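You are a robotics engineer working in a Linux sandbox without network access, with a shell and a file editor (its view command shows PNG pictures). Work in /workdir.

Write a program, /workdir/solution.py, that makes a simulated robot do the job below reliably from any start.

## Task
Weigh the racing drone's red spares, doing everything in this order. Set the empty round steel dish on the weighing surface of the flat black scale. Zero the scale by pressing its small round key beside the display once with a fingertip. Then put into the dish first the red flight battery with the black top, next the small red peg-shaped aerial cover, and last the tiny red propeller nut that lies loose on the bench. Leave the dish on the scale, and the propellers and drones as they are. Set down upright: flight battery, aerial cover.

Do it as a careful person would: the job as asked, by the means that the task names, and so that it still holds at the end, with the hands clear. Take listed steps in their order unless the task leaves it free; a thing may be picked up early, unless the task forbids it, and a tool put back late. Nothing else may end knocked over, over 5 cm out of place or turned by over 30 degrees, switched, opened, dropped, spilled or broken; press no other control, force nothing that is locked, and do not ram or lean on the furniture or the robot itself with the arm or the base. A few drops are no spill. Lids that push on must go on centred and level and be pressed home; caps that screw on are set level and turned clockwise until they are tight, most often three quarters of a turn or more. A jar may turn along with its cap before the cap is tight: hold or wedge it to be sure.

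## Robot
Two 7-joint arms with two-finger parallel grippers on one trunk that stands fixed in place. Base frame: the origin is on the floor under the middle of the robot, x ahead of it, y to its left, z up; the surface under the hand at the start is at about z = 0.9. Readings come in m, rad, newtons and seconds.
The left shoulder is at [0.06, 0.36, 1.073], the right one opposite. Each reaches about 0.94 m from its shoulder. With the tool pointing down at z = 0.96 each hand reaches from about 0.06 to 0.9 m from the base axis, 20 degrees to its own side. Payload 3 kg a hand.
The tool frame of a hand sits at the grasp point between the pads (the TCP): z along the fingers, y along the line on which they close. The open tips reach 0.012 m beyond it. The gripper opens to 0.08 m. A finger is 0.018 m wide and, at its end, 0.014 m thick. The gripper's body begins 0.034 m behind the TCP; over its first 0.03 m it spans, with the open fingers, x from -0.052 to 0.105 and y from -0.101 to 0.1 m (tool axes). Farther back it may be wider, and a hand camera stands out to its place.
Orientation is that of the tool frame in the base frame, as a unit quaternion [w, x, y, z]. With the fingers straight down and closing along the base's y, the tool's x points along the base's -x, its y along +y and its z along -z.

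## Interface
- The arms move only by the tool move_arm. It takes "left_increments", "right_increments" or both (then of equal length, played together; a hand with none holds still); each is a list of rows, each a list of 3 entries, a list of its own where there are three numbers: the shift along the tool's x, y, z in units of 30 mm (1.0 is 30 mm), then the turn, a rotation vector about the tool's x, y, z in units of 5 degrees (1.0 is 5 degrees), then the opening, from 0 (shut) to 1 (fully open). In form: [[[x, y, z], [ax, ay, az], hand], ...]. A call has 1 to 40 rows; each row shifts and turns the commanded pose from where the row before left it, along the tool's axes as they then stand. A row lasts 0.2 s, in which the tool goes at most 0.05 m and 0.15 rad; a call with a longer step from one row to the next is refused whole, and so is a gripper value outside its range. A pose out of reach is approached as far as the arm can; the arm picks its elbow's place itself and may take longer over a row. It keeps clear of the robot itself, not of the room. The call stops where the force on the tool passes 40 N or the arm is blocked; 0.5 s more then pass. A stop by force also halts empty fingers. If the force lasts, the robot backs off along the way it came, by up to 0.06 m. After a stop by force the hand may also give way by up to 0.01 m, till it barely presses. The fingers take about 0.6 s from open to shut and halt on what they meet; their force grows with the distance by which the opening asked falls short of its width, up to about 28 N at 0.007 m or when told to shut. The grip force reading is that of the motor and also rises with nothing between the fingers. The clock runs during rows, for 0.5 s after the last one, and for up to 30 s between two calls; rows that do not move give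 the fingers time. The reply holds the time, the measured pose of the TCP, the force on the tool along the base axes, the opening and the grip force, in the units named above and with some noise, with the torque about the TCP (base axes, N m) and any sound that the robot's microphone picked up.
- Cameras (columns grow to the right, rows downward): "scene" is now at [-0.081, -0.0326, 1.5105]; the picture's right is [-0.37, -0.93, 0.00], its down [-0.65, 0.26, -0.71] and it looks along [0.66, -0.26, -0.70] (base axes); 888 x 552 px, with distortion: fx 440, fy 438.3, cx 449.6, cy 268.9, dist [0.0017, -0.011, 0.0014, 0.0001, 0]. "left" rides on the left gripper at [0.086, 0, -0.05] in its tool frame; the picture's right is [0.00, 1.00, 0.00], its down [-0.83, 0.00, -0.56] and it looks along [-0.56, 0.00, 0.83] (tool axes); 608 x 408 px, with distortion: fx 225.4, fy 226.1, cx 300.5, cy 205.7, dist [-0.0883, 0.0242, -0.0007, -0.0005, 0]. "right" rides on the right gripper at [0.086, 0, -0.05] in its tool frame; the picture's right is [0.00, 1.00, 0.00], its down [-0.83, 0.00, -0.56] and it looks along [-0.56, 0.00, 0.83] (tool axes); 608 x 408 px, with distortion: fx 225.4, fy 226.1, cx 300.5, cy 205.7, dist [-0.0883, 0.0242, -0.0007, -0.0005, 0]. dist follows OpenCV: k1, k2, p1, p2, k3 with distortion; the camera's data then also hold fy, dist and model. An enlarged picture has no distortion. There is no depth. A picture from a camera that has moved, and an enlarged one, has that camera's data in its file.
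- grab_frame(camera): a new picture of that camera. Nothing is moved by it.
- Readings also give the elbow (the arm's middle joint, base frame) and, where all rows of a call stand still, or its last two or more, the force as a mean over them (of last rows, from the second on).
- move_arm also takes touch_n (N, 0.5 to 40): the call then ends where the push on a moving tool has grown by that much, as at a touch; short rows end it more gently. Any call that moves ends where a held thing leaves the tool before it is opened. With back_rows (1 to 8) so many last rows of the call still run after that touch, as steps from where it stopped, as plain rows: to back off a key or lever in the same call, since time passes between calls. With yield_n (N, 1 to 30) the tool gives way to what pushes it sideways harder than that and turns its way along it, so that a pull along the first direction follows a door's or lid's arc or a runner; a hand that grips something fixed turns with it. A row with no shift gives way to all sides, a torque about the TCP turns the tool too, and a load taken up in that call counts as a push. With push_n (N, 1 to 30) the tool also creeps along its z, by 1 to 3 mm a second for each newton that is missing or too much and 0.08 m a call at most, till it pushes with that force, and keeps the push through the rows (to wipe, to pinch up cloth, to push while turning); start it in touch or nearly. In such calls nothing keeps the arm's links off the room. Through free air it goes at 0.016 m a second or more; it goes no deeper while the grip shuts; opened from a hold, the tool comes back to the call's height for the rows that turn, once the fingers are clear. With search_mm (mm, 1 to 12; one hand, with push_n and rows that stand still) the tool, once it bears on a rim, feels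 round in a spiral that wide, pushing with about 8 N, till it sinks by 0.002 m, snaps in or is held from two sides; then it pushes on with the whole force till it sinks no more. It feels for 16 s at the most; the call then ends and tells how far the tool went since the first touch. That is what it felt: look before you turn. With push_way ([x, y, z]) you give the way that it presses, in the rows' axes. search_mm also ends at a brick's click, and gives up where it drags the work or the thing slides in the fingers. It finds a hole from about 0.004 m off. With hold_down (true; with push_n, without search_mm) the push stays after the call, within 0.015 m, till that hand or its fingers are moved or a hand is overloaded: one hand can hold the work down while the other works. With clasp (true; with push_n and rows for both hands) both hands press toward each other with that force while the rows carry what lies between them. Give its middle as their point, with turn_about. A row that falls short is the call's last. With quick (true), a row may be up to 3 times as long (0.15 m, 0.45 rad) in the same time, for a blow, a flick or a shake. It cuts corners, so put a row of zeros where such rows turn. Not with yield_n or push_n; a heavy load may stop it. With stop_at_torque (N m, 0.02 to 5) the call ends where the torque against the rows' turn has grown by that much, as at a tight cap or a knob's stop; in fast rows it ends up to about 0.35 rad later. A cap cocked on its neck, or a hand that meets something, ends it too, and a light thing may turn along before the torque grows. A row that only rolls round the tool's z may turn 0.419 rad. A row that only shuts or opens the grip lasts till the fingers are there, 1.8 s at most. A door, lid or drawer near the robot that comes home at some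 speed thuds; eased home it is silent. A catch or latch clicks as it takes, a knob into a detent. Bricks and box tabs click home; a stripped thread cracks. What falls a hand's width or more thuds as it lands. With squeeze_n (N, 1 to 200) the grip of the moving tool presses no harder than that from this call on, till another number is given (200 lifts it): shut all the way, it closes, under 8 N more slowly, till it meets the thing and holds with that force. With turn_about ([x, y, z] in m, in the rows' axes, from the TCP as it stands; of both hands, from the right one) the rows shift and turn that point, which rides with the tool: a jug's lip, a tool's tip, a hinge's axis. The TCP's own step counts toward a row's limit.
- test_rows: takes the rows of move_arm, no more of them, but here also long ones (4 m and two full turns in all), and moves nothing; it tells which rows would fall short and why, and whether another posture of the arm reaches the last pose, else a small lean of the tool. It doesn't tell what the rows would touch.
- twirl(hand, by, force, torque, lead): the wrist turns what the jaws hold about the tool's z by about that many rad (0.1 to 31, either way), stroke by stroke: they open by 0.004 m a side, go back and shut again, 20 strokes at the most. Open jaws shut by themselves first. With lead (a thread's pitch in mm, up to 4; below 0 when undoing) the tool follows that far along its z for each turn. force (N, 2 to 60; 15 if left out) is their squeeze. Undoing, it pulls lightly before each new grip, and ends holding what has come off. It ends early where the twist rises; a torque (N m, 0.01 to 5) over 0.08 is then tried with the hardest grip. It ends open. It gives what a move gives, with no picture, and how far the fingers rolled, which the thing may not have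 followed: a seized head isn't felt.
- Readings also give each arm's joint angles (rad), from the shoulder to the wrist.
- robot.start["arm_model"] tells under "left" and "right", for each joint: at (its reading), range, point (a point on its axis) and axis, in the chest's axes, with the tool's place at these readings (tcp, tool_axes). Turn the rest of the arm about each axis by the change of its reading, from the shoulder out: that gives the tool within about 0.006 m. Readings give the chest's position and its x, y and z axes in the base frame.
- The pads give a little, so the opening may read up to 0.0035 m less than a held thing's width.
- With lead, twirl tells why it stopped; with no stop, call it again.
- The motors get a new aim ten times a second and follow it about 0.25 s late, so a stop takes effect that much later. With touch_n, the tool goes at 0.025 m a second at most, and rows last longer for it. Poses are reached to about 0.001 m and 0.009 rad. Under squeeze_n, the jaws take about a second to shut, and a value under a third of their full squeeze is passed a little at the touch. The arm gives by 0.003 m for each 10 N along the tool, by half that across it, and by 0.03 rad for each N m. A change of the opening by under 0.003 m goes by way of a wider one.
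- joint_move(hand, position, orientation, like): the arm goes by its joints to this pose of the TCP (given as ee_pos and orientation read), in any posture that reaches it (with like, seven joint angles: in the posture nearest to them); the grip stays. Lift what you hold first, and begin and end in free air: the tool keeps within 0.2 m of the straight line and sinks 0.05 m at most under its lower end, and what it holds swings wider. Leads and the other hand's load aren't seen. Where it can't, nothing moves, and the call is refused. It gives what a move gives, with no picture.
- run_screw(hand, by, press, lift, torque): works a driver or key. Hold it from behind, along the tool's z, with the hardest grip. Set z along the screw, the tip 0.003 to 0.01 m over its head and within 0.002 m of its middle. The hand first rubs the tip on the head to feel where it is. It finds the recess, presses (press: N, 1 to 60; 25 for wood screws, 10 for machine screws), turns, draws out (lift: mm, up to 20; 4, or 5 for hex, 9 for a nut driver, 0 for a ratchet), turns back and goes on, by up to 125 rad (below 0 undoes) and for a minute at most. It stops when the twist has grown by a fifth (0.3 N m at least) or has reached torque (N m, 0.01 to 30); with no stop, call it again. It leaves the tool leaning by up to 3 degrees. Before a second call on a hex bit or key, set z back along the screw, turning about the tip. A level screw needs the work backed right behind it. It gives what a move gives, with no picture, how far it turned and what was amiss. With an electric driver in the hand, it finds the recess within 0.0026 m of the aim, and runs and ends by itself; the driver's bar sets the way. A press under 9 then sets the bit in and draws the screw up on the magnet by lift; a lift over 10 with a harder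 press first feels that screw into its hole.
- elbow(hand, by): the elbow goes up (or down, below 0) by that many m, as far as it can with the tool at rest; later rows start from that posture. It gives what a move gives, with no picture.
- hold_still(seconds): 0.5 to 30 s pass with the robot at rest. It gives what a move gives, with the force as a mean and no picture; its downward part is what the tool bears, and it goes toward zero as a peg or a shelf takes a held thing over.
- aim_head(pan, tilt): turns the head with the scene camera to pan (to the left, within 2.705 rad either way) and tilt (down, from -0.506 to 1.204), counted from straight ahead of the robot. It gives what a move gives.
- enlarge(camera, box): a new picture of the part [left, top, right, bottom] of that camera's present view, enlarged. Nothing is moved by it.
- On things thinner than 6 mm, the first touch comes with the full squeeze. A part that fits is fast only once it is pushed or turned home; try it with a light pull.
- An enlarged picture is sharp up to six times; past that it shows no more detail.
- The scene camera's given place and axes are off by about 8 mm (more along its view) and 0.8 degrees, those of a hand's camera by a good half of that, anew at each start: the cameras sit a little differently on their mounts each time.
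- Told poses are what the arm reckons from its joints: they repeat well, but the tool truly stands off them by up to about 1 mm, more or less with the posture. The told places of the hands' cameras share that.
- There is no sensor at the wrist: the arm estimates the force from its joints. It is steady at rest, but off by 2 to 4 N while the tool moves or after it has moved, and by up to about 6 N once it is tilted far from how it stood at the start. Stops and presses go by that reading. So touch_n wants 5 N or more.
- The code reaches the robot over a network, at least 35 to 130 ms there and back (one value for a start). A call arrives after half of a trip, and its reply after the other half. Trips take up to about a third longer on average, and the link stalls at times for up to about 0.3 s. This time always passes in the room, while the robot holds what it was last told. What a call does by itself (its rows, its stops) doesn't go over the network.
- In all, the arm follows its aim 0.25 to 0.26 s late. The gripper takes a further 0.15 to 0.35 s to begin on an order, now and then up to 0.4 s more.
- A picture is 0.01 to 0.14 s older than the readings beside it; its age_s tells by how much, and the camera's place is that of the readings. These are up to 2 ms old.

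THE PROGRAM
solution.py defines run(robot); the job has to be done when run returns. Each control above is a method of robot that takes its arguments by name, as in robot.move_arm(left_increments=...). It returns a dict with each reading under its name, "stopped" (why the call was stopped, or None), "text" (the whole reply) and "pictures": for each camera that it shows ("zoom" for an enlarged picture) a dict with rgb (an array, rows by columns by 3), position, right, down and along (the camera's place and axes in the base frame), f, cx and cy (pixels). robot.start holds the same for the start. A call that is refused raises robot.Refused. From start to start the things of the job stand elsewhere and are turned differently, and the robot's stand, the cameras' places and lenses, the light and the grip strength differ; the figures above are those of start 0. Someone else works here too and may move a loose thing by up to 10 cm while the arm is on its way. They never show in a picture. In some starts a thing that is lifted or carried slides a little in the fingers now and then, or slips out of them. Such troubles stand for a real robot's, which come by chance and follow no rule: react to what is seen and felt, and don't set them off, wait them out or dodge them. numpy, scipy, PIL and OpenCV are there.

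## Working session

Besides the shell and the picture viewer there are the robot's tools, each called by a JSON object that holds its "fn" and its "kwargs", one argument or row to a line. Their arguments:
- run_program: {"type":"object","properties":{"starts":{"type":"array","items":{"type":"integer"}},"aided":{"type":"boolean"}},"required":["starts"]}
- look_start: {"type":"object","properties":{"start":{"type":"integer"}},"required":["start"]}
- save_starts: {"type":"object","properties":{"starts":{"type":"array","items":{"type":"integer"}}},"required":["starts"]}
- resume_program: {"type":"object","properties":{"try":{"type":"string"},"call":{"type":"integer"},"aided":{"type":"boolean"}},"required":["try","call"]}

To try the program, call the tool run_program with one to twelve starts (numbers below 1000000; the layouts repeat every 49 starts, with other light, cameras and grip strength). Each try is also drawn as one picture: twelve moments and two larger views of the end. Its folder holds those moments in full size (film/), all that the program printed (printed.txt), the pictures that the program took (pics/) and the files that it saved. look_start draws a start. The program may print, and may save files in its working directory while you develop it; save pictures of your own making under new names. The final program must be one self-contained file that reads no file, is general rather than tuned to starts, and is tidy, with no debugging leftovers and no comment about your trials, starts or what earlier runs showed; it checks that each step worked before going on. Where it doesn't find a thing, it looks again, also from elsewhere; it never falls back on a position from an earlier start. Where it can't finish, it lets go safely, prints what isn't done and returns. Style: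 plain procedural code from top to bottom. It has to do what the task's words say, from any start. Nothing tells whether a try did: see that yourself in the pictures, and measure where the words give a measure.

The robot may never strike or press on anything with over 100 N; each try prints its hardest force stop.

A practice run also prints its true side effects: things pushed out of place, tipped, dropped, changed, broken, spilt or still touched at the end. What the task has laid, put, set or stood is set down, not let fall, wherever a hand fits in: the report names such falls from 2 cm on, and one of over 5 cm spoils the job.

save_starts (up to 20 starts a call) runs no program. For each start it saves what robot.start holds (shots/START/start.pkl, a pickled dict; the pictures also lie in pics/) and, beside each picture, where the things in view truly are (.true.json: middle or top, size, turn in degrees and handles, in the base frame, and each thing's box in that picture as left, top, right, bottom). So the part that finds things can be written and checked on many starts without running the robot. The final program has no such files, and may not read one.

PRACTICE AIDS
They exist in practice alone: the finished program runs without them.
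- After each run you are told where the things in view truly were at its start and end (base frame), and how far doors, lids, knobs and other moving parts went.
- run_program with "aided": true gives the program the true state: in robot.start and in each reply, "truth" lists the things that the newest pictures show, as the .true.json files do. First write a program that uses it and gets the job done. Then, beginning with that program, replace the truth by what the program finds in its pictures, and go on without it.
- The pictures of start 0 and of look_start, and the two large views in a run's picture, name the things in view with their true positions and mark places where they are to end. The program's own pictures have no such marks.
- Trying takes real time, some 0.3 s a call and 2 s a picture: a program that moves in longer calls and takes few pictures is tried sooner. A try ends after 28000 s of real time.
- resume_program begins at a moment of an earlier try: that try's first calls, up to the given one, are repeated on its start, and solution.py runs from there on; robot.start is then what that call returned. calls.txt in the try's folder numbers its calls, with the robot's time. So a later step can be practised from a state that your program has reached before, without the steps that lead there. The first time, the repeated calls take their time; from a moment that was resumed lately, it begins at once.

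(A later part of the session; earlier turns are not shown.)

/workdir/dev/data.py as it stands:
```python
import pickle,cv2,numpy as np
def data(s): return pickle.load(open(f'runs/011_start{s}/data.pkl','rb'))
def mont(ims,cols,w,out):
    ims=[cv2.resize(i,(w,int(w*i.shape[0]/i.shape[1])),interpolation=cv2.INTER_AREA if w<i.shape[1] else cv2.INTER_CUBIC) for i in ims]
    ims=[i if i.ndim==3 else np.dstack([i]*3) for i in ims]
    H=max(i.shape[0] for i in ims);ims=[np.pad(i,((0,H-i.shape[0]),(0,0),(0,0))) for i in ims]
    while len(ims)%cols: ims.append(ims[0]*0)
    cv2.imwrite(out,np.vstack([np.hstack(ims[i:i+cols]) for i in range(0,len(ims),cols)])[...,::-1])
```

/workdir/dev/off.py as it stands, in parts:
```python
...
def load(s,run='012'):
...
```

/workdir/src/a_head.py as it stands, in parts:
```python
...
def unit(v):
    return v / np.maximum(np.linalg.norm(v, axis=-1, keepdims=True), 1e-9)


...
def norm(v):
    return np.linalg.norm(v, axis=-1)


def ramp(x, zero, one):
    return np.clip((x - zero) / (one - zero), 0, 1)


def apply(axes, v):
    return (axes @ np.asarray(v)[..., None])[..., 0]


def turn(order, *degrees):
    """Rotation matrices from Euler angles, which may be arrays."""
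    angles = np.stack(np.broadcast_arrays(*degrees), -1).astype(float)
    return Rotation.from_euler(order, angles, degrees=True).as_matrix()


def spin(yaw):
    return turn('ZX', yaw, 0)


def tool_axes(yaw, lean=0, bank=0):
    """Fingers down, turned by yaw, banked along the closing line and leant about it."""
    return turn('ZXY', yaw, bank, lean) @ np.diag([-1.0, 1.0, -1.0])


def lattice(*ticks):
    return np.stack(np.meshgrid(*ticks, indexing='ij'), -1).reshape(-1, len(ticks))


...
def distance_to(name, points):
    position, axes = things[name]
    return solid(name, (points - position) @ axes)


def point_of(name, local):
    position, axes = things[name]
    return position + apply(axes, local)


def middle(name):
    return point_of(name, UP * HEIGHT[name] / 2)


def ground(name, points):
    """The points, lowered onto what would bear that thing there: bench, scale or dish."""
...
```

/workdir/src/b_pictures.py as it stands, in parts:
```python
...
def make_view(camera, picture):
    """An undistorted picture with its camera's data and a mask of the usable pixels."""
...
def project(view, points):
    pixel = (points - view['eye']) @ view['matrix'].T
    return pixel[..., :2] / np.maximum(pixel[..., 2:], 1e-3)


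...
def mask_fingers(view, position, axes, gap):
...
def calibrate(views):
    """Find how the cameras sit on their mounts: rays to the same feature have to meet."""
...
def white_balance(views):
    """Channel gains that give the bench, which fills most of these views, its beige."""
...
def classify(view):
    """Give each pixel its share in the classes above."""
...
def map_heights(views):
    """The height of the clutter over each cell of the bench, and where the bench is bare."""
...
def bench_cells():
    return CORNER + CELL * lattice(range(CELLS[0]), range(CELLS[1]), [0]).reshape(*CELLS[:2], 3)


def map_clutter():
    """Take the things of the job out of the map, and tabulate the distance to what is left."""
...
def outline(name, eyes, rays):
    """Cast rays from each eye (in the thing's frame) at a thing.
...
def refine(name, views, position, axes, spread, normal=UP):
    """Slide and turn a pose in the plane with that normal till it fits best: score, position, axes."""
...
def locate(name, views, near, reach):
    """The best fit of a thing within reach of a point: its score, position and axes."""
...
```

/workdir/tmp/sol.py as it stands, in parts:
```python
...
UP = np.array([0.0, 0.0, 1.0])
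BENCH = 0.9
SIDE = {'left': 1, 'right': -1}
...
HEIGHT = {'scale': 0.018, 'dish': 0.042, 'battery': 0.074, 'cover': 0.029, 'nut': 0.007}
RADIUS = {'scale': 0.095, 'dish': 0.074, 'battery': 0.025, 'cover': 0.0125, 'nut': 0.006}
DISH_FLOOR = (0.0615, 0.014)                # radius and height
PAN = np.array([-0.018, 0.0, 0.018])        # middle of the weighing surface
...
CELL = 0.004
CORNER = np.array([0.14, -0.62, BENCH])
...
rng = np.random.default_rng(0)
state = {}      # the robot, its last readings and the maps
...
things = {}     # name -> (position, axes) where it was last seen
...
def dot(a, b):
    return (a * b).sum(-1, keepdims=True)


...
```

```bash
cd /workdir && cat > src/c_plan.py <<'E'
# ---------------------------------------------------------------- the shape of the arms

def beads(start, end, radius, count):
    return [(*point, radius) for point in np.linspace(start, end, count)]


# The right arm's links (length, offset, twist) and joint ranges; the left arm is its mirror image.
LINKS = [(0, 0, 0), (0, 0, -90), (0, 0.316, 90), (0.0825, 0, 90), (-0.0825, 0.384, -90), (0, 0, 90), (0.088, 0, 90)]
RANGES = np.array([[-2.8, -1.67, -2.8, 0.15, -2.8, -0.52, -3.5], [2.8, 1.67, 2.8, 2.9, 2.8, 3.0, 1.95]])

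# Spheres (x, y, z, radius) that fill the links, by the number of the link's frame; 7 is the tool's.
BULK = {
    1: beads((0, -0.08, 0), (0, -0.19, 0), 0.062, 4),
    2: beads((0, 0, -0.1), (0, 0, -0.06), 0.06, 2) + beads((0.0825, 0.02, 0), (0.0825, 0.06, 0), 0.058, 2)
    + [(0.04, 0.03, -0.035, 0.06)],
    3: beads((0, 0, 0.02), (0, 0, 0.06), 0.058, 2) + beads((-0.0825, 0.06, 0), (-0.0825, 0.1, 0), 0.058, 2)
    + [(-0.04, 0.035, 0.03, 0.06)],
    4: beads((0, 0, -0.25), (0, 0, -0.2), 0.057, 3) + beads((0, 0.025, -0.16), (0, 0.06, -0.1), 0.048, 3)
    + beads((0, 0.08, -0.07), (0, 0.08, 0), 0.048, 3) + [(0, 0.04, 0, 0.052)],
    5: [(0, 0, -0.005, 0.052), (0.045, 0, 0, 0.05)] + beads((0.088, 0.035, 0), (0.088, -0.02, 0), 0.047, 3),
    6: [(0, 0, 0.07, 0.047), (0.035, 0.035, 0.08, 0.028), (0.05, 0.05, 0.083, 0.022)],
    7: beads((0, -0.085, -0.052), (0, 0.085, -0.052), 0.021, 12) + beads((0, -0.08, -0.085), (0, 0.08, -0.085), 0.025, 8)
    + [(0.093, 0, -0.066, 0.022)] + beads((0.04, 0, -0.091), (0.07, 0, -0.079), 0.008, 3)
    + [(-0.047, y, z, 0.006) for y in (-0.012, 0.012) for z in (-0.053, -0.08)],
}
FINGER = np.array([(x, y, z) for z, thick in ((0.01, 0.012), (0, 0.013), (-0.012, 0.018), (-0.025, 0.024))
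                   for x in (-0.007, 0.007) for y in (0.002, thick)])
HAND_CAMERA = np.array([0.086, 0.0, -0.05])


def shoulder(hand):
    return np.array([0.06, 0.36 * SIDE[hand], 1.073])


def frames(hand, joints):
    """Position and axes of each link, and last of the tool, at these joint angles."""
    mirror = np.diag([1.0, -SIDE[hand], 1.0])
    angles = np.degrees(joints) * [1, 1, 1, -1, 1, -1, 1] + [0, 0, 0, 0, 0, 180, 45]
    position, axes, chain = shoulder(hand), mirror, []
    for k, (length, offset, twist) in enumerate(LINKS):
        position = position + length * axes[..., 0]
        axes = axes @ turn('XZ', twist, angles[..., k])
        position = position + offset * axes[..., 2]
        chain.append((position, axes))
    return chain + [(position + 0.207 * axes[..., 2], axes @ spin(135) @ mirror)]


def posture(hand, position, axes, swivel):
    """Joint angles for a stance (a tool pose, and the elbow's swing inward in degrees), and if it has any."""
    def angle(start, end, about):
        return np.arctan2(dot(np.cross(start, end), about), dot(start, end))

    mirror = np.array([1.0, -SIDE[hand], 1.0])
    along, closing = axes[..., 2] * mirror, axes[..., 1] * mirror * mirror[1]
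    upper, lower = np.hypot(0.316, 0.0825), np.hypot(0.384, 0.0825)
    flange = (position - shoulder(hand)) * mirror - 0.207 * along
    aside = unit(np.cross(flange, along))
    swivel = np.radians(swivel)[..., None]
    roll = 0 * swivel
    for k in range(14):     # bisect for where the wrist sits around the tool's axis
        knuckle = np.cos(roll) * np.cross(along, aside) + np.sin(roll) * aside
        wrist = flange - 0.088 * knuckle
        span, out = norm(wrist)[..., None], unit(wrist)
        inward = unit(np.cross(UP, out))
        bulge = np.cos(swivel) * np.cross(out, inward) + np.sin(swivel) * inward
        rise, fall = (np.arccos(np.clip((a * a + span * span - b * b) / (2 * a * span), -1, 1)) + np.arcsin(0.0825 / a)
                      for a, b in ((upper, lower), (lower, upper)))
        forearm = np.cos(fall) * out - np.sin(fall) * bulge
        miss = dot(forearm, np.cross(knuckle, along))
        roll = roll + np.sign(miss) * 0.7 / 2 ** k
    arm = np.cos(rise) * out + np.sin(rise) * bulge
    elbow_axis, wrist_axis = np.cross(bulge, out), unit(np.cross(forearm, along))
    joints = np.concatenate([
        np.arctan2(arm[..., 1:2], arm[..., :1]), np.arccos(arm[..., 2:]),
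        angle(unit(np.cross(UP, arm)), elbow_axis, arm), rise + fall,
        angle(elbow_axis, wrist_axis, forearm), angle(forearm, along, wrist_axis),
        (angle(wrist_axis, closing, along) + 3.927) % (2 * np.pi) - 3.927], -1)
    back = joints[..., :3] * [1, -1, 1] - np.pi * np.sign(joints[..., :3]) * [1, 0, 1]
    joints[..., :3] = np.where(abs(joints[..., 2:3]) > 2.4, back, joints[..., :3])
    return joints, ((abs(miss) < 1e-3) & (dot(forearm, knuckle) > 0.15) & (span < upper + lower - 0.0005)
                    & (joints > RANGES[0]) & (joints < RANGES[1])).all(-1)


def stretched(joints):
    return joints[..., 3] < 1.25


def raised(hand, stance, height):
    """A stance that much higher: straight up, or about the shoulder where the arm is stretched."""
    position, axes, swivel = stance
    if not stretched(posture(hand, *stance)[0]):
        return position + UP * height, axes, swivel
    arm = position - shoulder(hand)
    lift = Rotation.from_rotvec(unit(np.cross(arm, UP)) * height / norm(arm[:2])).as_matrix()
    return shoulder(hand) + lift @ arm, lift @ axes, swivel


# ---------------------------------------------------------------- choosing grasps and places

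def room(points, without=None):
    """Distance from points to the bench, the clutter and all things but one."""
    cells = np.moveaxis((points - CORNER) / CELL, -1, 0)
    free = np.minimum(ndimage.map_coordinates(state['room'], cells, order=1, mode='nearest'), points[..., 2] - BENCH)
    for name in things.keys() - {without}:
        near = abs(points - middle(name)).max(-1) < RADIUS[name] + 0.11
        free[near] = np.minimum(free[near], distance_to(name, points[near]) - 0.004 * (name == 'battery'))
    return free


def placed(position, axes, points):
    return position[..., None, :] + points @ np.swapaxes(axes, -1, -2)


def ease(hand, joints, gap, without=None, floor=BENCH):
    """The arm's clearance in each posture as a share of a comfortable one; 0 is touching.

    The fingertips may come down to the height of floor.
    """
    chain, shares = frames(hand, joints), []
    for link, spheres in BULK.items():
        spheres = np.array(spheres)
        free = room(placed(*chain[link], spheres[:, :3]), without) - spheres[:, 3]
        shares.append(free.min(-1) / (0.014 if link == 7 else 0.025))
    fingers = FINGER + [0, gap / 2, 0]
    points = placed(*chain[7], np.r_[fingers, fingers * [1, -1, 1]])
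    points[..., 2] = np.maximum(points[..., 2], floor + 0.007)
    shares.append((room(points, without).min(-1) - 0.001) / 0.006)
    state['shares'] = shares  #DEBUG
    return np.min(shares, 0).clip(max=1)


def upright(name):
    return things[name][1][2, 2] > 0.9


OPENING = {'dish': 0.03, 'battery': 0.062, 'cover': 0.038, 'nut': 0.026}
GRIPPED = {'dish': (0.0015, 0.012), 'battery': (0.029, 0.044), 'cover': (0.011, 0.028), 'nut': (0.003, 0.014)}


def grasp_stances(name, choices):
    """Stances for grasps given as (yaw, lean, bank, swivel, height of the grip, way short of the axis)."""
    position, axes = things[name]
    yaw, lean, bank, swivel, height, short = choices.T
    points = position + height[:, None] * axes[:, 2]
    if name == 'battery' or not upright(name):
        column, step = (0, 90) if upright(name) else (2, 180)
        heading = np.degrees(np.arctan2(axes[1, column], axes[0, column]))
        yaw = heading + step * np.round((yaw - heading) / step)
    elif name == 'dish':
        side = np.where(bank > 0, 1, -1)
        points = points - 0.069 * side[:, None] * spin(yaw)[..., 1]
        bank = 17 * side
    tool = tool_axes(yaw, lean, bank)
    points = points + short[:, None] * spin(yaw)[..., 0]
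    tips = abs(tool[:, 2]) @ [0.009, OPENING[name] / 2 + 0.012, 0.012]
    points[:, 2] = np.maximum(points[:, 2], ground(name, middle(name))[2] + tips + 0.001)
    return points, tool, swivel


def plan_grasps(hand, name):
    """The best ways for a hand to grasp a thing, no two alike: a list of (merit, stance)."""
    lean, bank, height, short = {
        'dish': ((-15, 25), 1, (0.03, 0.034), 0), 'battery': ((-20, 45), 0, (0.055, 0.066), 0),
        'cover': ((-20, 56), 10, (0.02, 0.025), 0.007), 'nut': ((-15, 20), 0, (0, 0.001), 0)}[name]
    if not upright(name):
        lean, bank, height, short = (-60, 60), 0, (0.66 * HEIGHT[name], 0.72 * HEIGHT[name]), 0
    low, high = np.array([(-200, 200), lean, (-bank, bank), (-30, 100), height, (0, short)]).T
    plain = np.array([0, 0, 0, 0, height[0], 0])
    choices = rng.uniform(low, high, (12000, 6))
    choices[:600] = np.where(rng.random((600, 6)) < [0, 0.4, 0.9 * (name != 'dish'), 1, 0.5, 1], plain, choices[:600])
    for shrink in (0.06, 0.03, 0.015, 0):
        position, axes, swivel = grasp_stances(name, choices)
        joints, reached = posture(hand, position, axes, swivel)
        usable = np.flatnonzero(reached & (stretched(joints) | (swivel == 0)))[:2500]
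        choices, position, axes, joints = choices[usable], position[usable], axes[usable], joints[usable]
        if not len(usable):
            return []
        eye = position + apply(axes, HAND_CAMERA) + UP * 0.05
        sight = room(np.linspace(eye, middle(name) + UP * 0.015, 14, axis=1), name).min(1)
        merit = (ease(hand, joints, OPENING[name], name, ground(name, middle(name))[2])
                 - abs(choices - plain) @ [0, 0.004 * upright(name), 0.01, 0.001, 12, 40]
                 - 0.2 * ramp(sight, 0.012, 0) - 0.1 * stretched(joints) - 0.3 * ramp(joints[:, 3], 0.72, 0.54)
                 - 0.1 * (name == 'battery') * abs(axes[..., 1] @ things[name][1][:, 1]))
        order = np.argsort(-merit)
        kinds = np.c_[np.arctan2(axes[:, 1, 1], axes[:, 0, 1]) // 0.5, np.round(choices[:, 1] / 10)]
        best = order[np.sort(np.unique(kinds[order], axis=0, return_index=True)[1])][:50]
        grasps = [(merit[k], (position[k], axes[k], choices[k, 3])) for k in best]
        parents = np.repeat(choices[np.r_[order[:15], best[:15]]], 30, 0)
        noise = rng.normal(size=parents.shape) * (high - low) * shrink * (parents != plain)
        choices = np.r_[choices[best], np.clip(parents + noise, low, high)]
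    return grasps


def held_as(name, stance):
    """A thing's pose in the frame of the tool."""
    position, axes = things[name]
    return (position - stance[0]) @ stance[1], stance[1].T @ axes


def plan_place(hand, name, held, goals):
    """The best of the goals (positions, axes, costs) for a thing held that way: merit and stance."""
    spots, turned, costs = goals
    axes = turned @ held[1].T
    position = spots - apply(axes, held[0])
    joints, reached = posture(hand, position, axes, np.zeros(len(axes)))
    usable = np.flatnonzero(reached & ~stretched(joints))
    if not len(usable):
        return -9, None
    merit = ease(hand, joints[usable], OPENING[name] - 0.004, name, spots[0, 2]) - costs[usable]
    merit -= 0.02 * abs(joints[usable, 6] - RANGES[:, 6].mean())
    best = usable[merit.argmax()]
    return merit.max(), (position[best], axes[best], 0.0)


def plan_transfer(name, grasps, goals):
    """Of grasps (merit, hand, stance), the one that best allows one of the goals: merit, hand, stance."""
    best, best_rank = (-9, None, None), -99
    for merit, hand, stance in grasps[:40]:
        if 1.3 * merit + 0.3 < best_rank + 0.03:
            break
        place = plan_place(hand, name, held_as(name, stance), goals)[0]
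        rank = min(merit, place) + 0.3 * (merit + place)
        if rank > best_rank:
            best, best_rank = (min(merit, place), hand, stance), rank
    return best


def standing(spots, costs, step):
    """Goals for a thing upright on each of the spots, turned every way."""
    yaws = np.arange(0, 360, step)
    return np.repeat(spots, len(yaws), 0), spin(np.tile(yaws, len(spots))), np.repeat(costs, len(yaws))


def on_scale(name):
    return standing(point_of('scale', PAN)[None], [0.0], 5)


def in_dish(name):
    """Goals on a ring in the dish, well apart from what is there already."""
    ring = {'battery': 0.029, 'cover': 0.036, 'nut': 0.035}[name]
    spots = point_of('dish', UP * DISH_FLOOR[1]) + ring * spin(np.arange(0, 360, 20))[..., 0]
    costs = np.zeros(len(spots))
    for other in things.keys() - {'scale', 'dish', name}:
        costs += 3 * ramp(distance_to(other, spots + UP * 0.002) - RADIUS[name], 0.012, 0)
    if name == 'battery':
        costs += 0.4 * ramp(norm(spots - shoulder('right')) - norm(spots - shoulder('right')).min(), 0, 2 * ring)
    return standing(spots[costs < 1], costs[costs < 1], 15)


def on_bench(name):
    """Goals on the widest stretches of bare bench near the scale."""
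    spots = bench_cells()[::3, ::3].reshape(-1, 3)
    width = ndimage.distance_transform_edt(state['bare'] & (state['heights'] == 0), CELL)[::3, ::3].ravel()
    for other in things.keys() - {name}:
        width = np.minimum(width, distance_to(other, spots + UP * 0.005) - 0.01)
    costs = (ramp(width, 0.07, 0.02) + 0.5 * norm(spots - middle(name))
             + 3 * (norm(spots - shoulder('right')) - 0.6).clip(0))
    chosen = []
    while len(chosen) < 6:
        apart = [norm(spots - spots[k]) > 0.05 for k in chosen]
        chosen.append(np.where(np.all(apart, 0), costs, 99).argmin())
    return standing(spots[chosen], costs[chosen] - costs.min(), 15)


E
cat > dev/t8.py <<'E'
from off import *
def desc(h,st):
    y,b,l=Rotation.from_matrix(st[1]@np.diag([-1.,1,-1])).as_euler('ZXY',degrees=True);q,ok=posture(h,*st)
    return '%s %s yaw %.0f lean %.0f bank %.0f sw %.0f q4 %.2f q7 %.2f'%(h,st[0],y,l,b,st[2],q[3],q[6])
def sh(h,n,st,fl=.9):
    ease(h,posture(h,*st)[0][None],OPENING[n],n,fl);return np.round(np.ravel(state['shares'])*([25]*6+[14,6])).astype(int)
def allg(n): return sorted([(m,h,st) for h in SIDE for m,st in plan_grasps(h,n)],key=lambda g:-g[0])
if __name__=='__main__':
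  for s in map(int,sys.argv[1:]):
    a,b=pickle.load(open(f'tmp/world{s}.pkl','rb'));state.update(a);things.update(b);print('START',s,things['scale'][0])
    def do(n,G):
        t=time.time();g=allg(n);t1=time.time()-t;m,h,st=plan_transfer(n,g,G(n));held=held_as(n,st);pm,ps=plan_place(h,n,held,G(n))
        print(' ',n,G.__name__,'%.2f/%.2f'%(m,g[0][0]),desc(h,st),sh(h,n,st),'\n         -> %.2f'%pm,desc(h,ps),sh(h,n,ps,G(n)[0][0,2]),'%.1f %.1fs'%(t1,time.time()-t))
        if pm>.3 and m>g[0][0]-.3:things[n]=(ps[0]+ps[1]@held[0],ps[1]@held[1]);return 1
    g=allg('cover')[0];print('  early %.2f'%g[0],desc(*g[1:]),sh(g[1],'cover',g[2]))
    do('dish',on_scale);do('battery',in_dish)
    if not do('cover',in_dish):do('cover',on_bench);do('cover',in_dish)
    do('nut',in_dish)
E
export OMP_NUM_THREADS=1; python dev/t8.py 3 5 25 > tmp/o1 & (sleep 1; python dev/t8.py 35 17 > tmp/o2); wait; cat tmp/o1 tmp/o2
```

```text
START 3 [0.451 0.107 0.9  ]
  early 0.52 left [0.926 0.072 0.925] yaw 175 lean 43 bank 9 sw 54 q4 0.73 q7 -3.20 [93 48 44 60 55 50 14  7]
  dish on_scale 1.00/1.00 right [ 0.487 -0.136  0.93 ] yaw 87 lean -0 bank 17 sw 0 q4 2.24 q7 -1.18 [177 248 180 147  91  43  29  12] 
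         -> 1.00 right [0.501 0.097 0.948] yaw 82 lean 0 bank 17 sw 0 q4 1.68 q7 -0.80 [170 250 194 147 117 100  46  12] 0.5 0.5s
  battery in_dish 0.53/0.53 right [ 0.654 -0.198  0.966] yaw 55 lean 43 bank 0 sw 0 q4 1.25 q7 -0.52 [162 176 138 152 121  72  14  20] 
         -> 1.00 right [0.418 0.081 0.998] yaw 120 lean 43 bank 0 sw 0 q4 1.79 q7 -0.78 [173 259 246 166  98  72  43  27] 0.4 0.5s
  cover in_dish 0.47/0.47 left [0.924 0.073 0.924] yaw 167 lean 40 bank 4 sw 42 q4 0.70 q7 -3.34 [85 25 29 46 66 52 14  6] 
         -> 0.79 left [0.468 0.094 0.956] yaw -13 lean 40 bank 4 sw 0 q4 1.84 q7 0.27 [140 179 143 166  95  54  11   4] 0.2 0.3s
  nut in_dish 0.93/1.00 right [ 0.476 -0.027  0.915] yaw -94 lean 15 bank 0 sw 0 q4 2.38 q7 1.92 [176 257 215 112 101  61  22   6] 
         -> 0.97 right [0.439 0.141 0.947] yaw 116 lean 15 bank 0 sw 0 q4 1.77 q7 -0.91 [171 260 232 144  81  24  14   5] 0.5 1.0s
START 5 [0.352 0.059 0.9  ]
  early 0.83 right [0.827 0.023 0.92 ] yaw -168 lean 18 bank 0 sw 0 q4 0.73 q7 -2.84 [87 99 94 97 82 77 16  7]
  dish on_scale 1.00/1.00 left [ 0.361 -0.152  0.93 ] yaw 8 lean 0 bank -17 sw 0 q4 2.24 q7 0.93 [ 78 151 132 151 139  93  34  12] 
         -> 1.00 left [0.395 0.091 0.948] yaw -62 lean 0 bank -17 sw 0 q4 2.50 q7 -0.72 [ 88 152 127  91  48  32  17  12] 0.5 0.5s
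  battery in_dish 0.72/0.72 left [ 0.489 -0.233  0.962] yaw -70 lean -20 bank 0 sw 0 q4 1.72 q7 -0.42 [ 68 150 135 138 120  70  14  18] 
         -> 1.00 left [0.319 0.034 0.994] yaw -75 lean -20 bank 0 sw 0 q4 2.81 q7 -0.70 [ 90 165 152 140 110  93  42  25] 0.5 0.5s
  cover in_dish 0.83/0.83 right [0.827 0.023 0.92 ] yaw -167 lean 17 bank 0 sw 0 q4 0.72 q7 -2.85 [87 99 93 97 82 78 15  6] 
         -> 1.00 right [0.328 0.094 0.952] yaw 118 lean 17 bank 0 sw 0 q4 2.13 q7 -0.77 [120 221 226 158  90  27  17   5] 0.5 0.5s
  nut in_dish 0.94/1.00 right [ 0.377 -0.076  0.915] yaw -40 lean 16 bank 0 sw 0 q4 2.58 q7 1.02 [119 216 216 162 101  61  18   6] 
         -> 0.97 right [0.361 0.082 0.947] yaw 5 lean 16 bank 0 sw 0 q4 2.10 q7 0.68 [119 222 218 142  73  53  15   5] 0.5 0.9s
START 25 [0.45  0.059 0.9  ]
  early -0.51 left [0.919 0.025 0.923] yaw 167 lean 53 bank 1 sw 80 q4 0.65 q7 -3.33 [84 13  9 23 16 25  5  6]
  dish on_scale 1.00/1.00 left [ 0.479 -0.152  0.93 ] yaw 172 lean 0 bank 17 sw 0 q4 1.92 q7 -2.71 [151 201 155 168 161 114  31  12] 
         -> 1.00 left [0.367 0.08  0.948] yaw -108 lean 0 bank 17 sw 0 q4 2.82 q7 -0.83 [161 216 207 110  83 116  52  14] 0.5 0.5s
  battery in_dish 0.63/0.63 right [ 0.648 -0.25   0.966] yaw 86 lean 15 bank 0 sw 0 q4 1.93 q7 -1.09 [175 224 165 137 119  69  12   5] 
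         -> 1.00 right [0.41  0.04  0.998] yaw 105 lean 15 bank 0 sw 0 q4 2.09 q7 -0.79 [178 261 251 208 148 102  67  28] 0.4 0.5s
  cover in_dish -0.73/-0.72 left [0.919 0.025 0.924] yaw 170 lean 55 bank 1 sw 60 q4 0.66 q7 -3.19 [79 17  1  6  5 24  1  6] 
         -> 0.29 left [0.465 0.032 0.956] yaw -40 lean 55 bank 1 sw 0 q4 1.39 q7 -0.00 [145 171 132 177  82  42   4   2] 0.2 0.3s
  cover on_bench -0.63/-0.63 left [0.918 0.025 0.925] yaw 169 lean 54 bank 0 sw 60 q4 0.67 q7 -3.24 [80 17  4  8 10 26  2  7] 
         -> 0.82 left [ 0.565 -0.176  0.925] yaw -176 lean 54 bank 0 sw 0 q4 1.70 q7 -1.09 [146 206 159  28  47  53  12  12] 0.2 0.2s
  cover in_dish 0.94/1.00 left [ 0.572 -0.176  0.92 ] yaw 147 lean 15 bank 0 sw 0 q4 1.62 q7 -2.82 [146 191 145  88  87  71  15   8] 
         -> 0.94 left [0.468 0.059 0.952] yaw -18 lean 15 bank 0 sw 0 q4 2.14 q7 0.25 [156 201 149 147 114  51  13   6] 0.5 0.9s
  nut in_dish 0.94/1.00 right [ 0.476 -0.076  0.915] yaw -30 lean 15 bank 0 sw 0 q4 2.27 q7 0.84 [177 261 217 178  99  59  20   6] 
         -> 0.95 right [0.438 0.094 0.947] yaw 105 lean 15 bank 0 sw 0 q4 1.89 q7 -0.77 [177 268 248 134  73  29  13   6] 0.5 0.8s
START 35 [0.452 0.01  0.9  ]
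  early -0.09 right [ 0.922 -0.028  0.924] yaw -153 lean 48 bank 1 sw -8 q4 0.68 q7 -3.29 [132  64  15  48  31  19   9   4]
  dish on_scale 1.00/1.00 right [ 0.516 -0.217  0.93 ] yaw -40 lean -0 bank -17 sw 0 q4 2.26 q7 1.15 [187 267 221 168 122  88  21  12] 
         -> 1.00 right [ 0.369 -0.015  0.948] yaw 110 lean 0 bank -17 sw 0 q4 2.66 q7 -0.75 [184 260 265 163 163 114  52  12] 0.5 0.5s
  battery in_dish 0.58/0.58 right [ 0.669 -0.253  0.966] yaw -101 lean 18 bank 0 sw 0 q4 2.00 q7 1.59 [185 241 204 133 108  69  14  17] 
         -> 1.00 right [ 0.411 -0.009  0.998] yaw 105 lean 18 bank 0 sw 0 q4 2.20 q7 -0.80 [187 266 262 197 140  96  66  27] 0.5 0.5s
  cover in_dish -0.07/-0.07 right [ 0.922 -0.028  0.924] yaw -152 lean 46 bank 0 sw -2 q4 0.63 q7 -3.43 [131  64  17  56  36  18  10   4] 
         -> 0.49 right [0.476 0.009 0.956] yaw -2 lean 46 bank 0 sw 0 q4 1.58 q7 0.49 [179 253 220 112  90  49  11   2] 0.2 0.2s
  nut in_dish 0.94/1.00 right [ 0.479 -0.126  0.915] yaw -101 lean 16 bank 0 sw 0 q4 2.55 q7 1.81 [186 265 244 110 125  62  22   6] 
         -> 0.98 right [0.451 0.04  0.947] yaw 94 lean 16 bank 0 sw 0 q4 2.00 q7 -0.67 [188 277 257 125  58  40  14   5] 0.5 0.9s
START 17 [0.4   0.059 0.9  ]
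  early 0.68 left [0.874 0.022 0.924] yaw 169 lean 27 bank 3 sw 26 q4 0.79 q7 -3.07 [47 40 35 44 90 61 16  6]
  dish on_scale 1.00/1.00 right [ 0.421 -0.157  0.93 ] yaw -30 lean 0 bank -17 sw 0 q4 2.47 q7 1.20 [165 228 206 155 142 105  34  12] 
         -> 1.00 right [0.323 0.025 0.948] yaw 120 lean 0 bank -17 sw 0 q4 2.66 q7 -0.80 [165 227 231 163 165 115  49  12] 0.5 0.6s
  battery in_dish 0.68/0.68 right [ 0.563 -0.216  0.966] yaw 57 lean 0 bank 0 sw 0 q4 2.28 q7 -0.72 [165 229 163 147 119  72  13  19] 
         -> 1.00 right [0.368 0.034 0.998] yaw 90 lean 0 bank 0 sw 0 q4 2.33 q7 -0.66 [165 228 226 237 172 145  69  31] 0.5 0.5s
  cover in_dish 0.68/0.68 left [0.874 0.022 0.924] yaw 170 lean 29 bank 3 sw 23 q4 0.87 q7 -3.05 [54 48 42 48 85 58 14  6] 
         -> 0.98 left [0.416 0.072 0.956] yaw -10 lean 29 bank 3 sw 0 q4 2.13 q7 0.37 [116 166 133 133 106  44  16   5] 0.4 0.5s
  nut in_dish 0.85/1.00 right [ 0.425 -0.077  0.915] yaw -96 lean 15 bank 0 sw 0 q4 2.62 q7 1.91 [165 228 212 112 113  62  21   6] 
         -> 0.85 right [0.388 0.094 0.947] yaw 114 lean 15 bank 0 sw 0 q4 2.04 q7 -0.82 [163 238 223 144  77  22  12   5] 0.5 0.9s
```

```bash
cd /workdir && cat > src/d_move.py <<'E'
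# ---------------------------------------------------------------- moving

def command(control, **arguments):
    """Call a control that gives readings, and keep them; gives why it stopped early, if it did."""
    state['readings'] = getattr(state['robot'], control)(**arguments)
    return state['readings']['stopped']


def reading(hand, what):
    return np.array(state['readings'][f'{hand}_{what}'])


def stance_of(hand):
    axes = Rotation.from_quat(np.roll(reading(hand, 'orientation'), -1)).as_matrix()
    return reading(hand, 'ee_pos'), axes, arms[hand]['swivel']


def send_rows(hand, rows, **options):
    """Play rows of (shift in m, turn in rad), both in the tool's axes."""
    rows = [[(shift / 0.03).tolist(), (np.degrees(twist) / 5).tolist(), arms[hand]['gap'] / 0.08]
            for shift, twist in rows]
    for first in range(0, len(rows), 40):
        stopped = command('move_arm', **{f'{hand}_increments': rows[first:first + 40]}, **options)
        if stopped:
            return stopped
    return None


def follow(hand, poses, step=0.025, **options):
    """Move the tool through poses in straight lines, by at most step a row."""
    rows, (position, axes, _) = [], stance_of(hand)
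    for target, target_axes in poses:
        twist = Rotation.from_matrix(axes.T @ target_axes).as_rotvec()
        count = int(max(norm(target - position) / step, norm(twist) / 0.12)) + 1
        for _ in range(count):
            rows.append(((target - position) @ axes / count, twist / count))
            axes = axes @ Rotation.from_rotvec(twist / count).as_matrix()
        position = target
    return send_rows(hand, rows, **options)


def set_gap(hand, gap, **options):
    arms[hand]['gap'] = gap
    send_rows(hand, [(np.zeros(3), np.zeros(3))] * 2, **options)


def swing(hand, postures):
    """Go through postures joint by joint, which keeps the elbow where it was planned."""
    for joints in postures:
        position, axes = frames(hand, joints)[-1]
        like = joints - arms[hand]['drift']
        try:
            stopped = command('joint_move', hand=hand, position=position.tolist(), like=like.tolist(),
                              orientation=np.roll(Rotation.from_matrix(axes).as_quat(), 1).tolist())
            arms[hand]['drift'] = np.clip(reading(hand, 'joint angles') - like, -0.2, 0.2)
        except state['robot'].Refused:
            stopped = follow(hand, [(position, axes)], 0.015)
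        if stopped:
            return stopped
    return None


def shift_to(hand, stance, step=0.02, **options):
    """A short move to a stance, with nothing in the way."""
    joints, reached = posture(hand, *stance)
    here = stance_of(hand)
    arms[hand]['swivel'] = stance[2]
    if reached and stretched(joints):
        start, known = posture(hand, *here)
        start = start if known else reading(hand, 'joint angles')
        return swing(hand, np.linspace(start, joints, int(norm(stance[0] - here[0]) / (2.5 * step)) + 2)[1:])
    return follow(hand, [stance[:2]], step, **options)


def route(hand, goal):
    """The lowest clear way to a stance: up, across by the joints, down. Gives its middle part."""
    start, load = stance_of(hand), arms[hand]['load']
    best = (-99, None)
    for level in np.arange(min(start[0][2], goal[0][2]), 1.36, 0.012):
        ends = [raised(hand, end, max(level - end[0][2], 0)) for end in (start, goal)]
        (first, _), (last, reached) = (posture(hand, *end) for end in ends)
        path = np.linspace(first, last, 30)
        share = ease(hand, path, float(reading(hand, 'finger_gap')), load and load[0]).min()
        if load:
            name, (position, axes) = load
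            hull = np.vstack([RADIUS[name] * spin(np.arange(0, 360, 20))[..., 0] + UP * z for z in (0, HEIGHT[name])])
            share = min(share, room(placed(*frames(hand, path)[-1], placed(position, axes, hull)), name).min() / 0.014)
        if reached and share - 1.5 * level > best[0]:
            best = (share - 1.5 * level, (ends, path))
    if best[1] is None:
        raise RuntimeError('the arm has no way to where it should go')
    return best[1]


def travel(hand, goal):
    """Take a hand, and what it holds, over everything in its way to a stance."""
    (above_start, above_goal), path = route(hand, goal)
    pace = 0.018 if arms[hand]['load'] else 0.035
    if not stretched(path).any():
        arms[hand]['swivel'] = 0.0
        across = list(zip(*frames(hand, path[4:-1:5])[-1])) if np.ptp(path, axis=0).max() > 0.3 else []
        return follow(hand, [above_start[:2], *across, above_goal[:2], goal[:2]], pace)
    stopped = (shift_to(hand, above_start)
               or swing(hand, np.linspace(path[0], path[-1], int(np.ptp(path, axis=0).max() / 0.3) + 2)[1:]))
    arms[hand]['swivel'] = goal[2]
    return stopped or shift_to(hand, goal)


def park(hand):
    if not arms[hand]['parked']:
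        travel(hand, (np.array([0.42, 0.45 * SIDE[hand], 1.33]), tool_axes(-50 * SIDE[hand]), 0.0))
        arms[hand]['parked'] = True


def engage(hand):
    """One hand works at a time; the other one waits high at its side."""
    park('left' if hand == 'right' else 'right')
    arms[hand]['parked'] = False


# ---------------------------------------------------------------- looking

def snap(camera, box=None):
    if camera in SIDE:
        command('hold_still', seconds=0.5)
    if box:
        picture = state['robot'].enlarge(camera=camera, box=box)['pictures']['zoom']
    else:
        picture = state['robot'].grab_frame(camera=camera)['pictures'][camera]
    view = make_view(camera, picture)
    if camera in SIDE:
        mask_fingers(view, *stance_of(camera)[:2], reading(camera, 'finger_gap'))
    if gains:
        classify(view)
    return view


def snap_head(point):
    """An enlarged picture from the head around a point."""
    size = np.array(state['head']['seen'].shape[::-1])
    corner = np.clip(project(state['head'], point) - size / 4.4, 0, size - size / 2.2 - 1)
    return snap('scene', np.r_[corner, corner + size / 2.2].astype(int).tolist())


# Where each hand stops to look on its flight over the bench.
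LOOKOUTS = {
    'left': [(x, y, 1.24) for x, y in ((0.33, 0.3), (0.37, 0.2), (0.47, 0.25), (0.5, 0.13),
                                       (0.6, 0.17), (0.66, 0.08), (0.75, 0.1))],
    'right': [(x, y, 1.19) for x, y in ((0.42, -0.28), (0.47, -0.2), (0.57, -0.24), (0.6, -0.13),
                                        (0.68, -0.14), (0.72, -0.05), (0.78, -0.1))],
}
FOUND = {'scale': 0.55, 'dish': 0.55, 'battery': 0.5, 'cover': 0.6, 'nut': 0.45}


def survey():
    """Fly both hands over the bench, calibrate the cameras, map the clutter and find the things."""
    command('aim_head', pan=-0.1, tilt=0.75)
    for hand in SIDE:
        position, axes, _ = stance_of(hand)
        follow(hand, [(position * [1, 1, 0] + UP * 1.28, axes),
                      (np.array([0.42, 0.45 * SIDE[hand], 1.33]), tool_axes(0))], 0.04)
        arms[hand]['gap'] = 0.004
    state['head'] = snap('scene')
    overviews, views = [state['head'], snap_head(np.array([0.55, -0.08, BENCH]))], []
    for hand, lookouts in LOOKOUTS.items():
        for k, lookout in enumerate(lookouts):
            axes = tool_axes((30 - 36 * k) * SIDE[hand], 15 if k % 2 else 30)
            for aside in (-0.02, 0.02):
                follow(hand, [(lookout + aside * axes[:, 1], axes)], 0.04)
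                views.append(snap(hand))
        follow(hand, [(np.array([0.42, 0.45 * SIDE[hand], 1.33]), tool_axes(-50 * SIDE[hand]))], 0.04)
    calibrate(overviews + views)
    for camera in mounts:
        gains[camera] = white_balance([view for view in overviews + views if view['camera'] == camera])
    for view in overviews + views:
        classify(view)
    map_heights(views)
    for name in HEIGHT:
        if not accept(name, locate(name, overviews + views[::2], np.array([0.62, 0.0, BENCH]), 0.45)):
            if not accept(name, locate(name, views[1::2], np.array([0.62, 0.0, BENCH]), 0.55), 0.8):
                raise RuntimeError(f'the {name} is nowhere to be seen')
    map_clutter()


def accept(name, fit, strictness=1.0):
    """Take a fit as the thing's pose if it is good enough."""
    good = fit[0] > FOUND[name] * strictness
    if good:
        things[name] = fit[1:]
    return good


def look_over(point, yaw, height=0.19):
    """A view down on a point from a free hand, with the tool turned as near to that yaw as it can be."""
    yaws, leans, backs, rises = lattice(range(-180, 180, 20), (15, 35), (0, 0.06, 0.12), (0, 0.05, 0.1, 0.16)).T
    axes, options = tool_axes(yaws, leans), []
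    for hand in SIDE:
        eye = point - backs[:, None] * unit((point - shoulder(hand)) * [1, 1, 0]) + UP * (height + rises[:, None])
        position = eye - apply(axes, HAND_CAMERA) - 0.05 * spin(yaws)[..., 0]
        joints, reached = posture(hand, position, axes, 0 * yaws)
        merit = (3 * ease(hand, joints, 0.04) + 0.5 * np.cos(np.radians(yaws - yaw)) - 4 * backs - 4 * rises
                 + 20 * (room(position) - 0.06).clip(max=0) - 0.5 * arms[hand]['parked']
                 - 0.5 * stretched(joints) - 9 * ~reached)
        options.append((merit.max(), hand, (position[merit.argmax()], axes[merit.argmax()], 0.0)))
    _, hand, stance = max(options, key=lambda option: option[0])
    engage(hand)
    travel(hand, stance)
    return snap(hand)


def search(name):
    """Find a thing that may have moved: first around where it was, then all over the bench."""
    last = ground(name, middle(name))
    around = [np.array([x, y, BENCH]) for x in (0.4, 0.6, 0.8) for y in (-0.25, -0.05, 0.15)]
    for point in [last] + sorted(around, key=lambda spot: norm(spot - last)):
        views = []
        for yaw in (170, 90, 10):
            views.append(look_over(point, yaw if point[1] < 0.15 else -yaw))
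        if accept(name, locate(name, views + [snap_head(point)], point, 0.18)):
            return
    raise RuntimeError(f'the {name} is nowhere to be seen')


E
cat > src/e_job.py <<'E'
# ---------------------------------------------------------------- picking and placing

def gripping(hand, name):
    least, most = GRIPPED[name]
    return least < reading(hand, 'finger_gap') < most


def all_grasps(name):
    grasps = [(merit - 0.1 * (hand == 'left'), hand, stance) for hand in SIDE for merit, stance in plan_grasps(hand, name)]
    return sorted(grasps, key=lambda grasp: -grasp[0])


def pick(hand, name, stance):
    """Come down on a thing, looking at it on the way, grip it and lift it. Tells if that worked."""
    engage(hand)
    arms[hand]['gap'] = OPENING[name]
    over = {'dish': 0.05, 'battery': 0.045, 'cover': 0.032, 'nut': 0.02}[name]
    for height in (over + 0.05, over):
        move = shift_to if height == over else travel
        if move(hand, raised(hand, stance, height)):
            return False
        before = middle(name)
        if not accept(name, refine(name, [snap(hand)], *things[name], 0.003), 0.9):
            return False
        if norm(middle(name) - before) > 0.008:
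            return False
        stance = (stance[0] + middle(name) - before, *stance[1:])
    if shift_to(hand, stance, 0.005, touch_n=9) and norm(stance_of(hand)[0] - stance[0]) > 0.003:
        shift_to(hand, raised(hand, stance, over))
        return False
    set_gap(hand, 0.0)
    if not gripping(hand, name):
        set_gap(hand, OPENING[name])
        shift_to(hand, raised(hand, stance, over))
        return False
    position, axes = held_as(name, stance_of(hand))
    if name != 'dish':
        position[1] -= (position + axes[:, 2] * -(position @ axes[:, 2]))[1]    # the fingers centre it
    arms[hand]['load'] = (name, (position, axes))
    shift_to(hand, raised(hand, stance, 0.02), 0.008)
    return still_held(hand)


def still_held(hand):
    """Note where the load is now, and tell if the fingers still have it."""
    name, (position, axes) = arms[hand]['load']
    tool, tool_turn, _ = stance_of(hand)
    things[name] = (tool + tool_turn @ position, tool_turn @ axes)
    if not gripping(hand, name):
        print(f'The {name} slipped from the fingers.')
        arms[hand]['load'] = None
    return arms[hand]['load'] is not None


def let_go(hand):
    """Lower the load till it is borne, open the fingers and rise clear of it."""
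    name = arms[hand]['load'][0]
    for _ in range(4):
        if not still_held(hand):
            return False
        position, axes, _ = stance_of(hand)
        drop = things[name][0][2] - ground(name, things[name][0])[2]
        touched = follow(hand, [(position - UP * (drop + 0.006), axes)], 0.002, touch_n=6)
        if touched and position[2] - stance_of(hand)[0][2] > drop - 0.016:
            break
    if not still_held(hand):
        return False
    set_gap(hand, float(reading(hand, 'finger_gap')) + 0.006)
    set_gap(hand, OPENING[name] - 0.004)
    arms[hand]['load'] = None
    position, axes = things[name]
    things[name] = (ground(name, position), spin(np.degrees(np.arctan2(axes[1, 0], axes[0, 0]))))
    shift_to(hand, raised(hand, stance_of(hand), 0.07), 0.01)
    return True


def put(hand, goals):
    """Carry the load to the best of the goals and set it down. Tells if it was held to the end."""
    name, held = arms[hand]['load']
    stance = plan_place(hand, name, held, goals(name))[1]
    if stance is not None:
        travel(hand, raised(hand, stance, 0.025))
    return let_go(hand)


def in_place(name):
    """Whether a thing, as last seen, is where the job wants it."""
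    if name == 'dish':
        return norm(things[name][0] - point_of('scale', PAN)) < 0.012
    return norm(things[name][0] - point_of('dish', UP * DISH_FLOOR[1])) < 0.047 and upright(name)


def transfer(name, goals):
    """One attempt at moving a thing to a goal, or to a better place for a new grasp; then look at it."""
    grasps = all_grasps(name)
    if not grasps:
        raise RuntimeError(f'the {name} is out of reach')
    merit, hand, stance = plan_transfer(name, grasps, goals(name))
    if merit < min(grasps[0][0] - 0.15, 0.6) or not upright(name):
        goals = on_bench
        merit, hand, stance = plan_transfer(name, grasps, goals(name))
    if hand is None:
        raise RuntimeError(f'there is no way to grasp the {name}')
    done = pick(hand, name, stance) and put(hand, goals)
    if not (done and accept(name, locate(name, [snap(hand)], things[name][0], 0.025))):
        search(name)
    return done


def bring(name):
    for _ in range(8):
        transfer(name, on_scale if name == 'dish' else in_dish)
        if in_place(name):
            return
    raise RuntimeError(f'the {name} does not get to its place')


# ---------------------------------------------------------------- the job

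def plan_press():
    """The hand and stance in which the shut fingertips rest on the zero key with the most room."""
    yaws = np.arange(-180.0, 180, 5)
    axes, options = tool_axes(yaws), []
    position = point_of('scale', KEY) + UP * 0.012
    for hand in SIDE:
        joints, reached = posture(hand, position, axes, 0 * yaws)
        merit = (ease(hand, joints, 0.0, 'scale') - 9 * ~reached - 0.1 * (hand == 'left')
                 - 0.02 * abs(joints[:, 6] - RANGES[:, 6].mean()))
        options.append((merit.max(), hand, (position, axes[merit.argmax()], 0.0)))
    return max(options, key=lambda option: option[0])[1:]


def zero_scale():
    hand, stance = plan_press()
    engage(hand)
    arms[hand]['gap'] = 0.0
    travel(hand, raised(hand, stance, 0.07))
    snap(hand)
    shift_to(hand, raised(hand, stance, 0.012))
    follow(hand, [(stance[0] - UP * 0.006, stance[1])], 0.002, touch_n=6)
    print('click' in state['readings']['text'])
    shift_to(hand, raised(hand, stance, 0.07))
    snap(hand)


def run(robot):
    state.update(robot=robot, readings=robot.start,
                 outlines={name: outline(name, 0.35 * SIGHTS, 500) for name in HEIGHT})
    mounts.update({camera: np.zeros(6) for camera in ('scene', 'left', 'right')})
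    arms.update({hand: {'gap': 0.08, 'swivel': 0.0, 'drift': 0.0, 'load': None, 'parked': True} for hand in SIDE})
    survey()
    bring('dish')
    zero_scale()
    for name in ('battery', 'cover', 'nut'):
        bring(name)
    for hand in SIDE:
        park(hand)
E
cat > src/z_dev.py <<'E'


# ---- development shim
import pickle, time, traceback
np.set_printoptions(precision=3, suppress=True, linewidth=220)
_LOG = open('log.txt', 'w')
_T = {}; _V = []
_N = {'scale': 'kitchen scale', 'dish': 'steel parts dish', 'battery': 'flight battery', 'cover': 'aerial cover', 'nut': 'propeller nut'}
def _log(*a):
    print('%5.0f' % state['readings']['time'], *a, file=_LOG, flush=True)
def _desc(h, st):
    if st is None: return 'None'
    y, b, l = Rotation.from_matrix(st[1] @ np.diag([-1., 1, -1])).as_euler('ZXY', degrees=True)
    return '%s %s y%.0f l%.0f b%.0f s%.0f' % (h[0], np.round(st[0], 4).tolist(), y, l, b, st[2])
def _true(n):
    t = _T.get(_N[n])
    return '' if not t else 'TRUE %s yaw %s tilt %s foot %s' % (t['centre'], t.get('yaw'), t.get('tilt'), t['foot_top_z'][0])
class _Robot:
    def __init__(s, r): s.r = r; s.start = r.start; s.Refused = r.Refused; s.n = 0
    def __getattr__(s, k):
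        def f(**a):
            s.n += 1
            try: r = getattr(s.r, k)(**a)
            except s.Refused as e:
                _log('   REFUSED', k, e); raise
            for t in r.get('truth') or []:
                if t['name'] == 'propeller nut' and (t['size'][2] > .0075 and t['size'][2] != .007): continue
                if t['name'] == 'propeller nut' and t.get('tilt') == 0 and t['yaw'] == -90 and t['centre'][2] > .92: continue
                _T[t['name']] = t
            if k in ('move_arm', 'joint_move') and gains:
                h = a.get('hand') or list(a)[0].split('_')[0]; state['readings'] = r; st = stance_of(h)
                q = reading(h, 'joint angles'); F = frames(h, q); u = unit(F[4][0] - F[0][0]); e = F[3][0] - F[0][0]; l = unit(np.cross(UP, u))
                _log('   #%d' % s.n, k[0], _desc(h, st), 'sw%.0f' % (-SIDE[h] * np.degrees(np.arctan2(e @ l, e @ np.cross(u, l)))), 'q4 %.2f' % q[3], 'gap', r[h + '_finger_gap'], 'F', r[h + '_wrist_force'], r['stopped'] or '', *[l for l in r['text'].split('\n') if 'heard' in l])
            return r
        return f
def _wrap(name, before=None, after=None):
    g = globals()[name]
    def f(*a, **k):
        if before: _log(name, before(*a, **k))
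        r = g(*a, **k)
        if after: _log(name, '->', after(r, *a, **k))
        return r
    globals()[name] = f
def _fit(r, n, fit, *a):
    if fit[1] is None: return n + ' nothing'
    return '%s %s %.2f %s z%s yaw %.0f %s' % (n, r, fit[0], fit[1] + fit[2][:, 2] * HEIGHT[n] / 2, np.round(fit[2][:, 2], 1), np.degrees(np.arctan2(fit[2][1, 0], fit[2][0, 0])), _true(n))
def _keep(v, *a):
    _V.append(({k: (cv2.imencode('.png', x)[1] if k in ('rgb', 'seen') else x) for k, x in v.items() if k not in ('classes', 'colour')}, dict(_T), dict(things), {h: (stance_of(h), dict(arms[h])) for h in SIDE}))
    return 'view %d %s' % (len(_V) - 1, v['camera'])
def _shares(h, n, st):
    if st is None: return ''
    ease(h, posture(h, *st)[0][None], OPENING[n], n, ground(n, st[0])[2]); return np.round(np.ravel(state['shares']) * ([25] * 6 + [14, 6])).astype(int)
_wrap('accept', after=_fit); _wrap('snap', after=_keep)
_wrap('pick', lambda h, n, st: '%s %s %s' % (n, _desc(h, st), _shares(h, n, st)), lambda r, *a: r)
_wrap('put', lambda h, g: g.__name__, lambda r, *a: r); _wrap('search', lambda n: n); _wrap('let_go', lambda h: _shares(h, arms[h]['load'][0], raised(h, stance_of(h), -.025)))
_wrap('plan_transfer', after=lambda r, n, g, *a: '%s %.2f of %.2f' % (n, r[0], g[0][0]))
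_run = run
def run(robot):
    t = time.time()
    try: _run(_Robot(robot))
    except Exception: traceback.print_exc(); _log(traceback.format_exc())
    if 'dish' in things:
        c = project(state['head'], middle('dish') + UP * .02); state['robot'].enlarge(camera='scene', box=[int(c[0] - 89), int(c[1] - 55), int(c[0] + 89), int(c[1] + 55)])
    for n in _N: _log('END', n, _true(n))
    _log('real %.0f cpu %.0f' % (time.time() - t, time.process_time()))
    pickle.dump((_V, dict(mounts), dict(gains), {k: state.get(k) for k in ('heights', 'bare')}), open('views.pkl', 'wb'))
E
cat > build.sh <<'E'
#!/bin/bash
# build.sh dev | final
cd /workdir
if [ "$1" = dev ]; then cat src/[a-z]_*.py > solution.py; else cat src/[a-y]_*.py | grep -v '#DEBUG' > solution.py; fi
python -c "import ast;ast.parse(open('solution.py').read())"; wc -l solution.py
E
chmod +x build.sh; ./build.sh dev
```

```text
1158 solution.py
```

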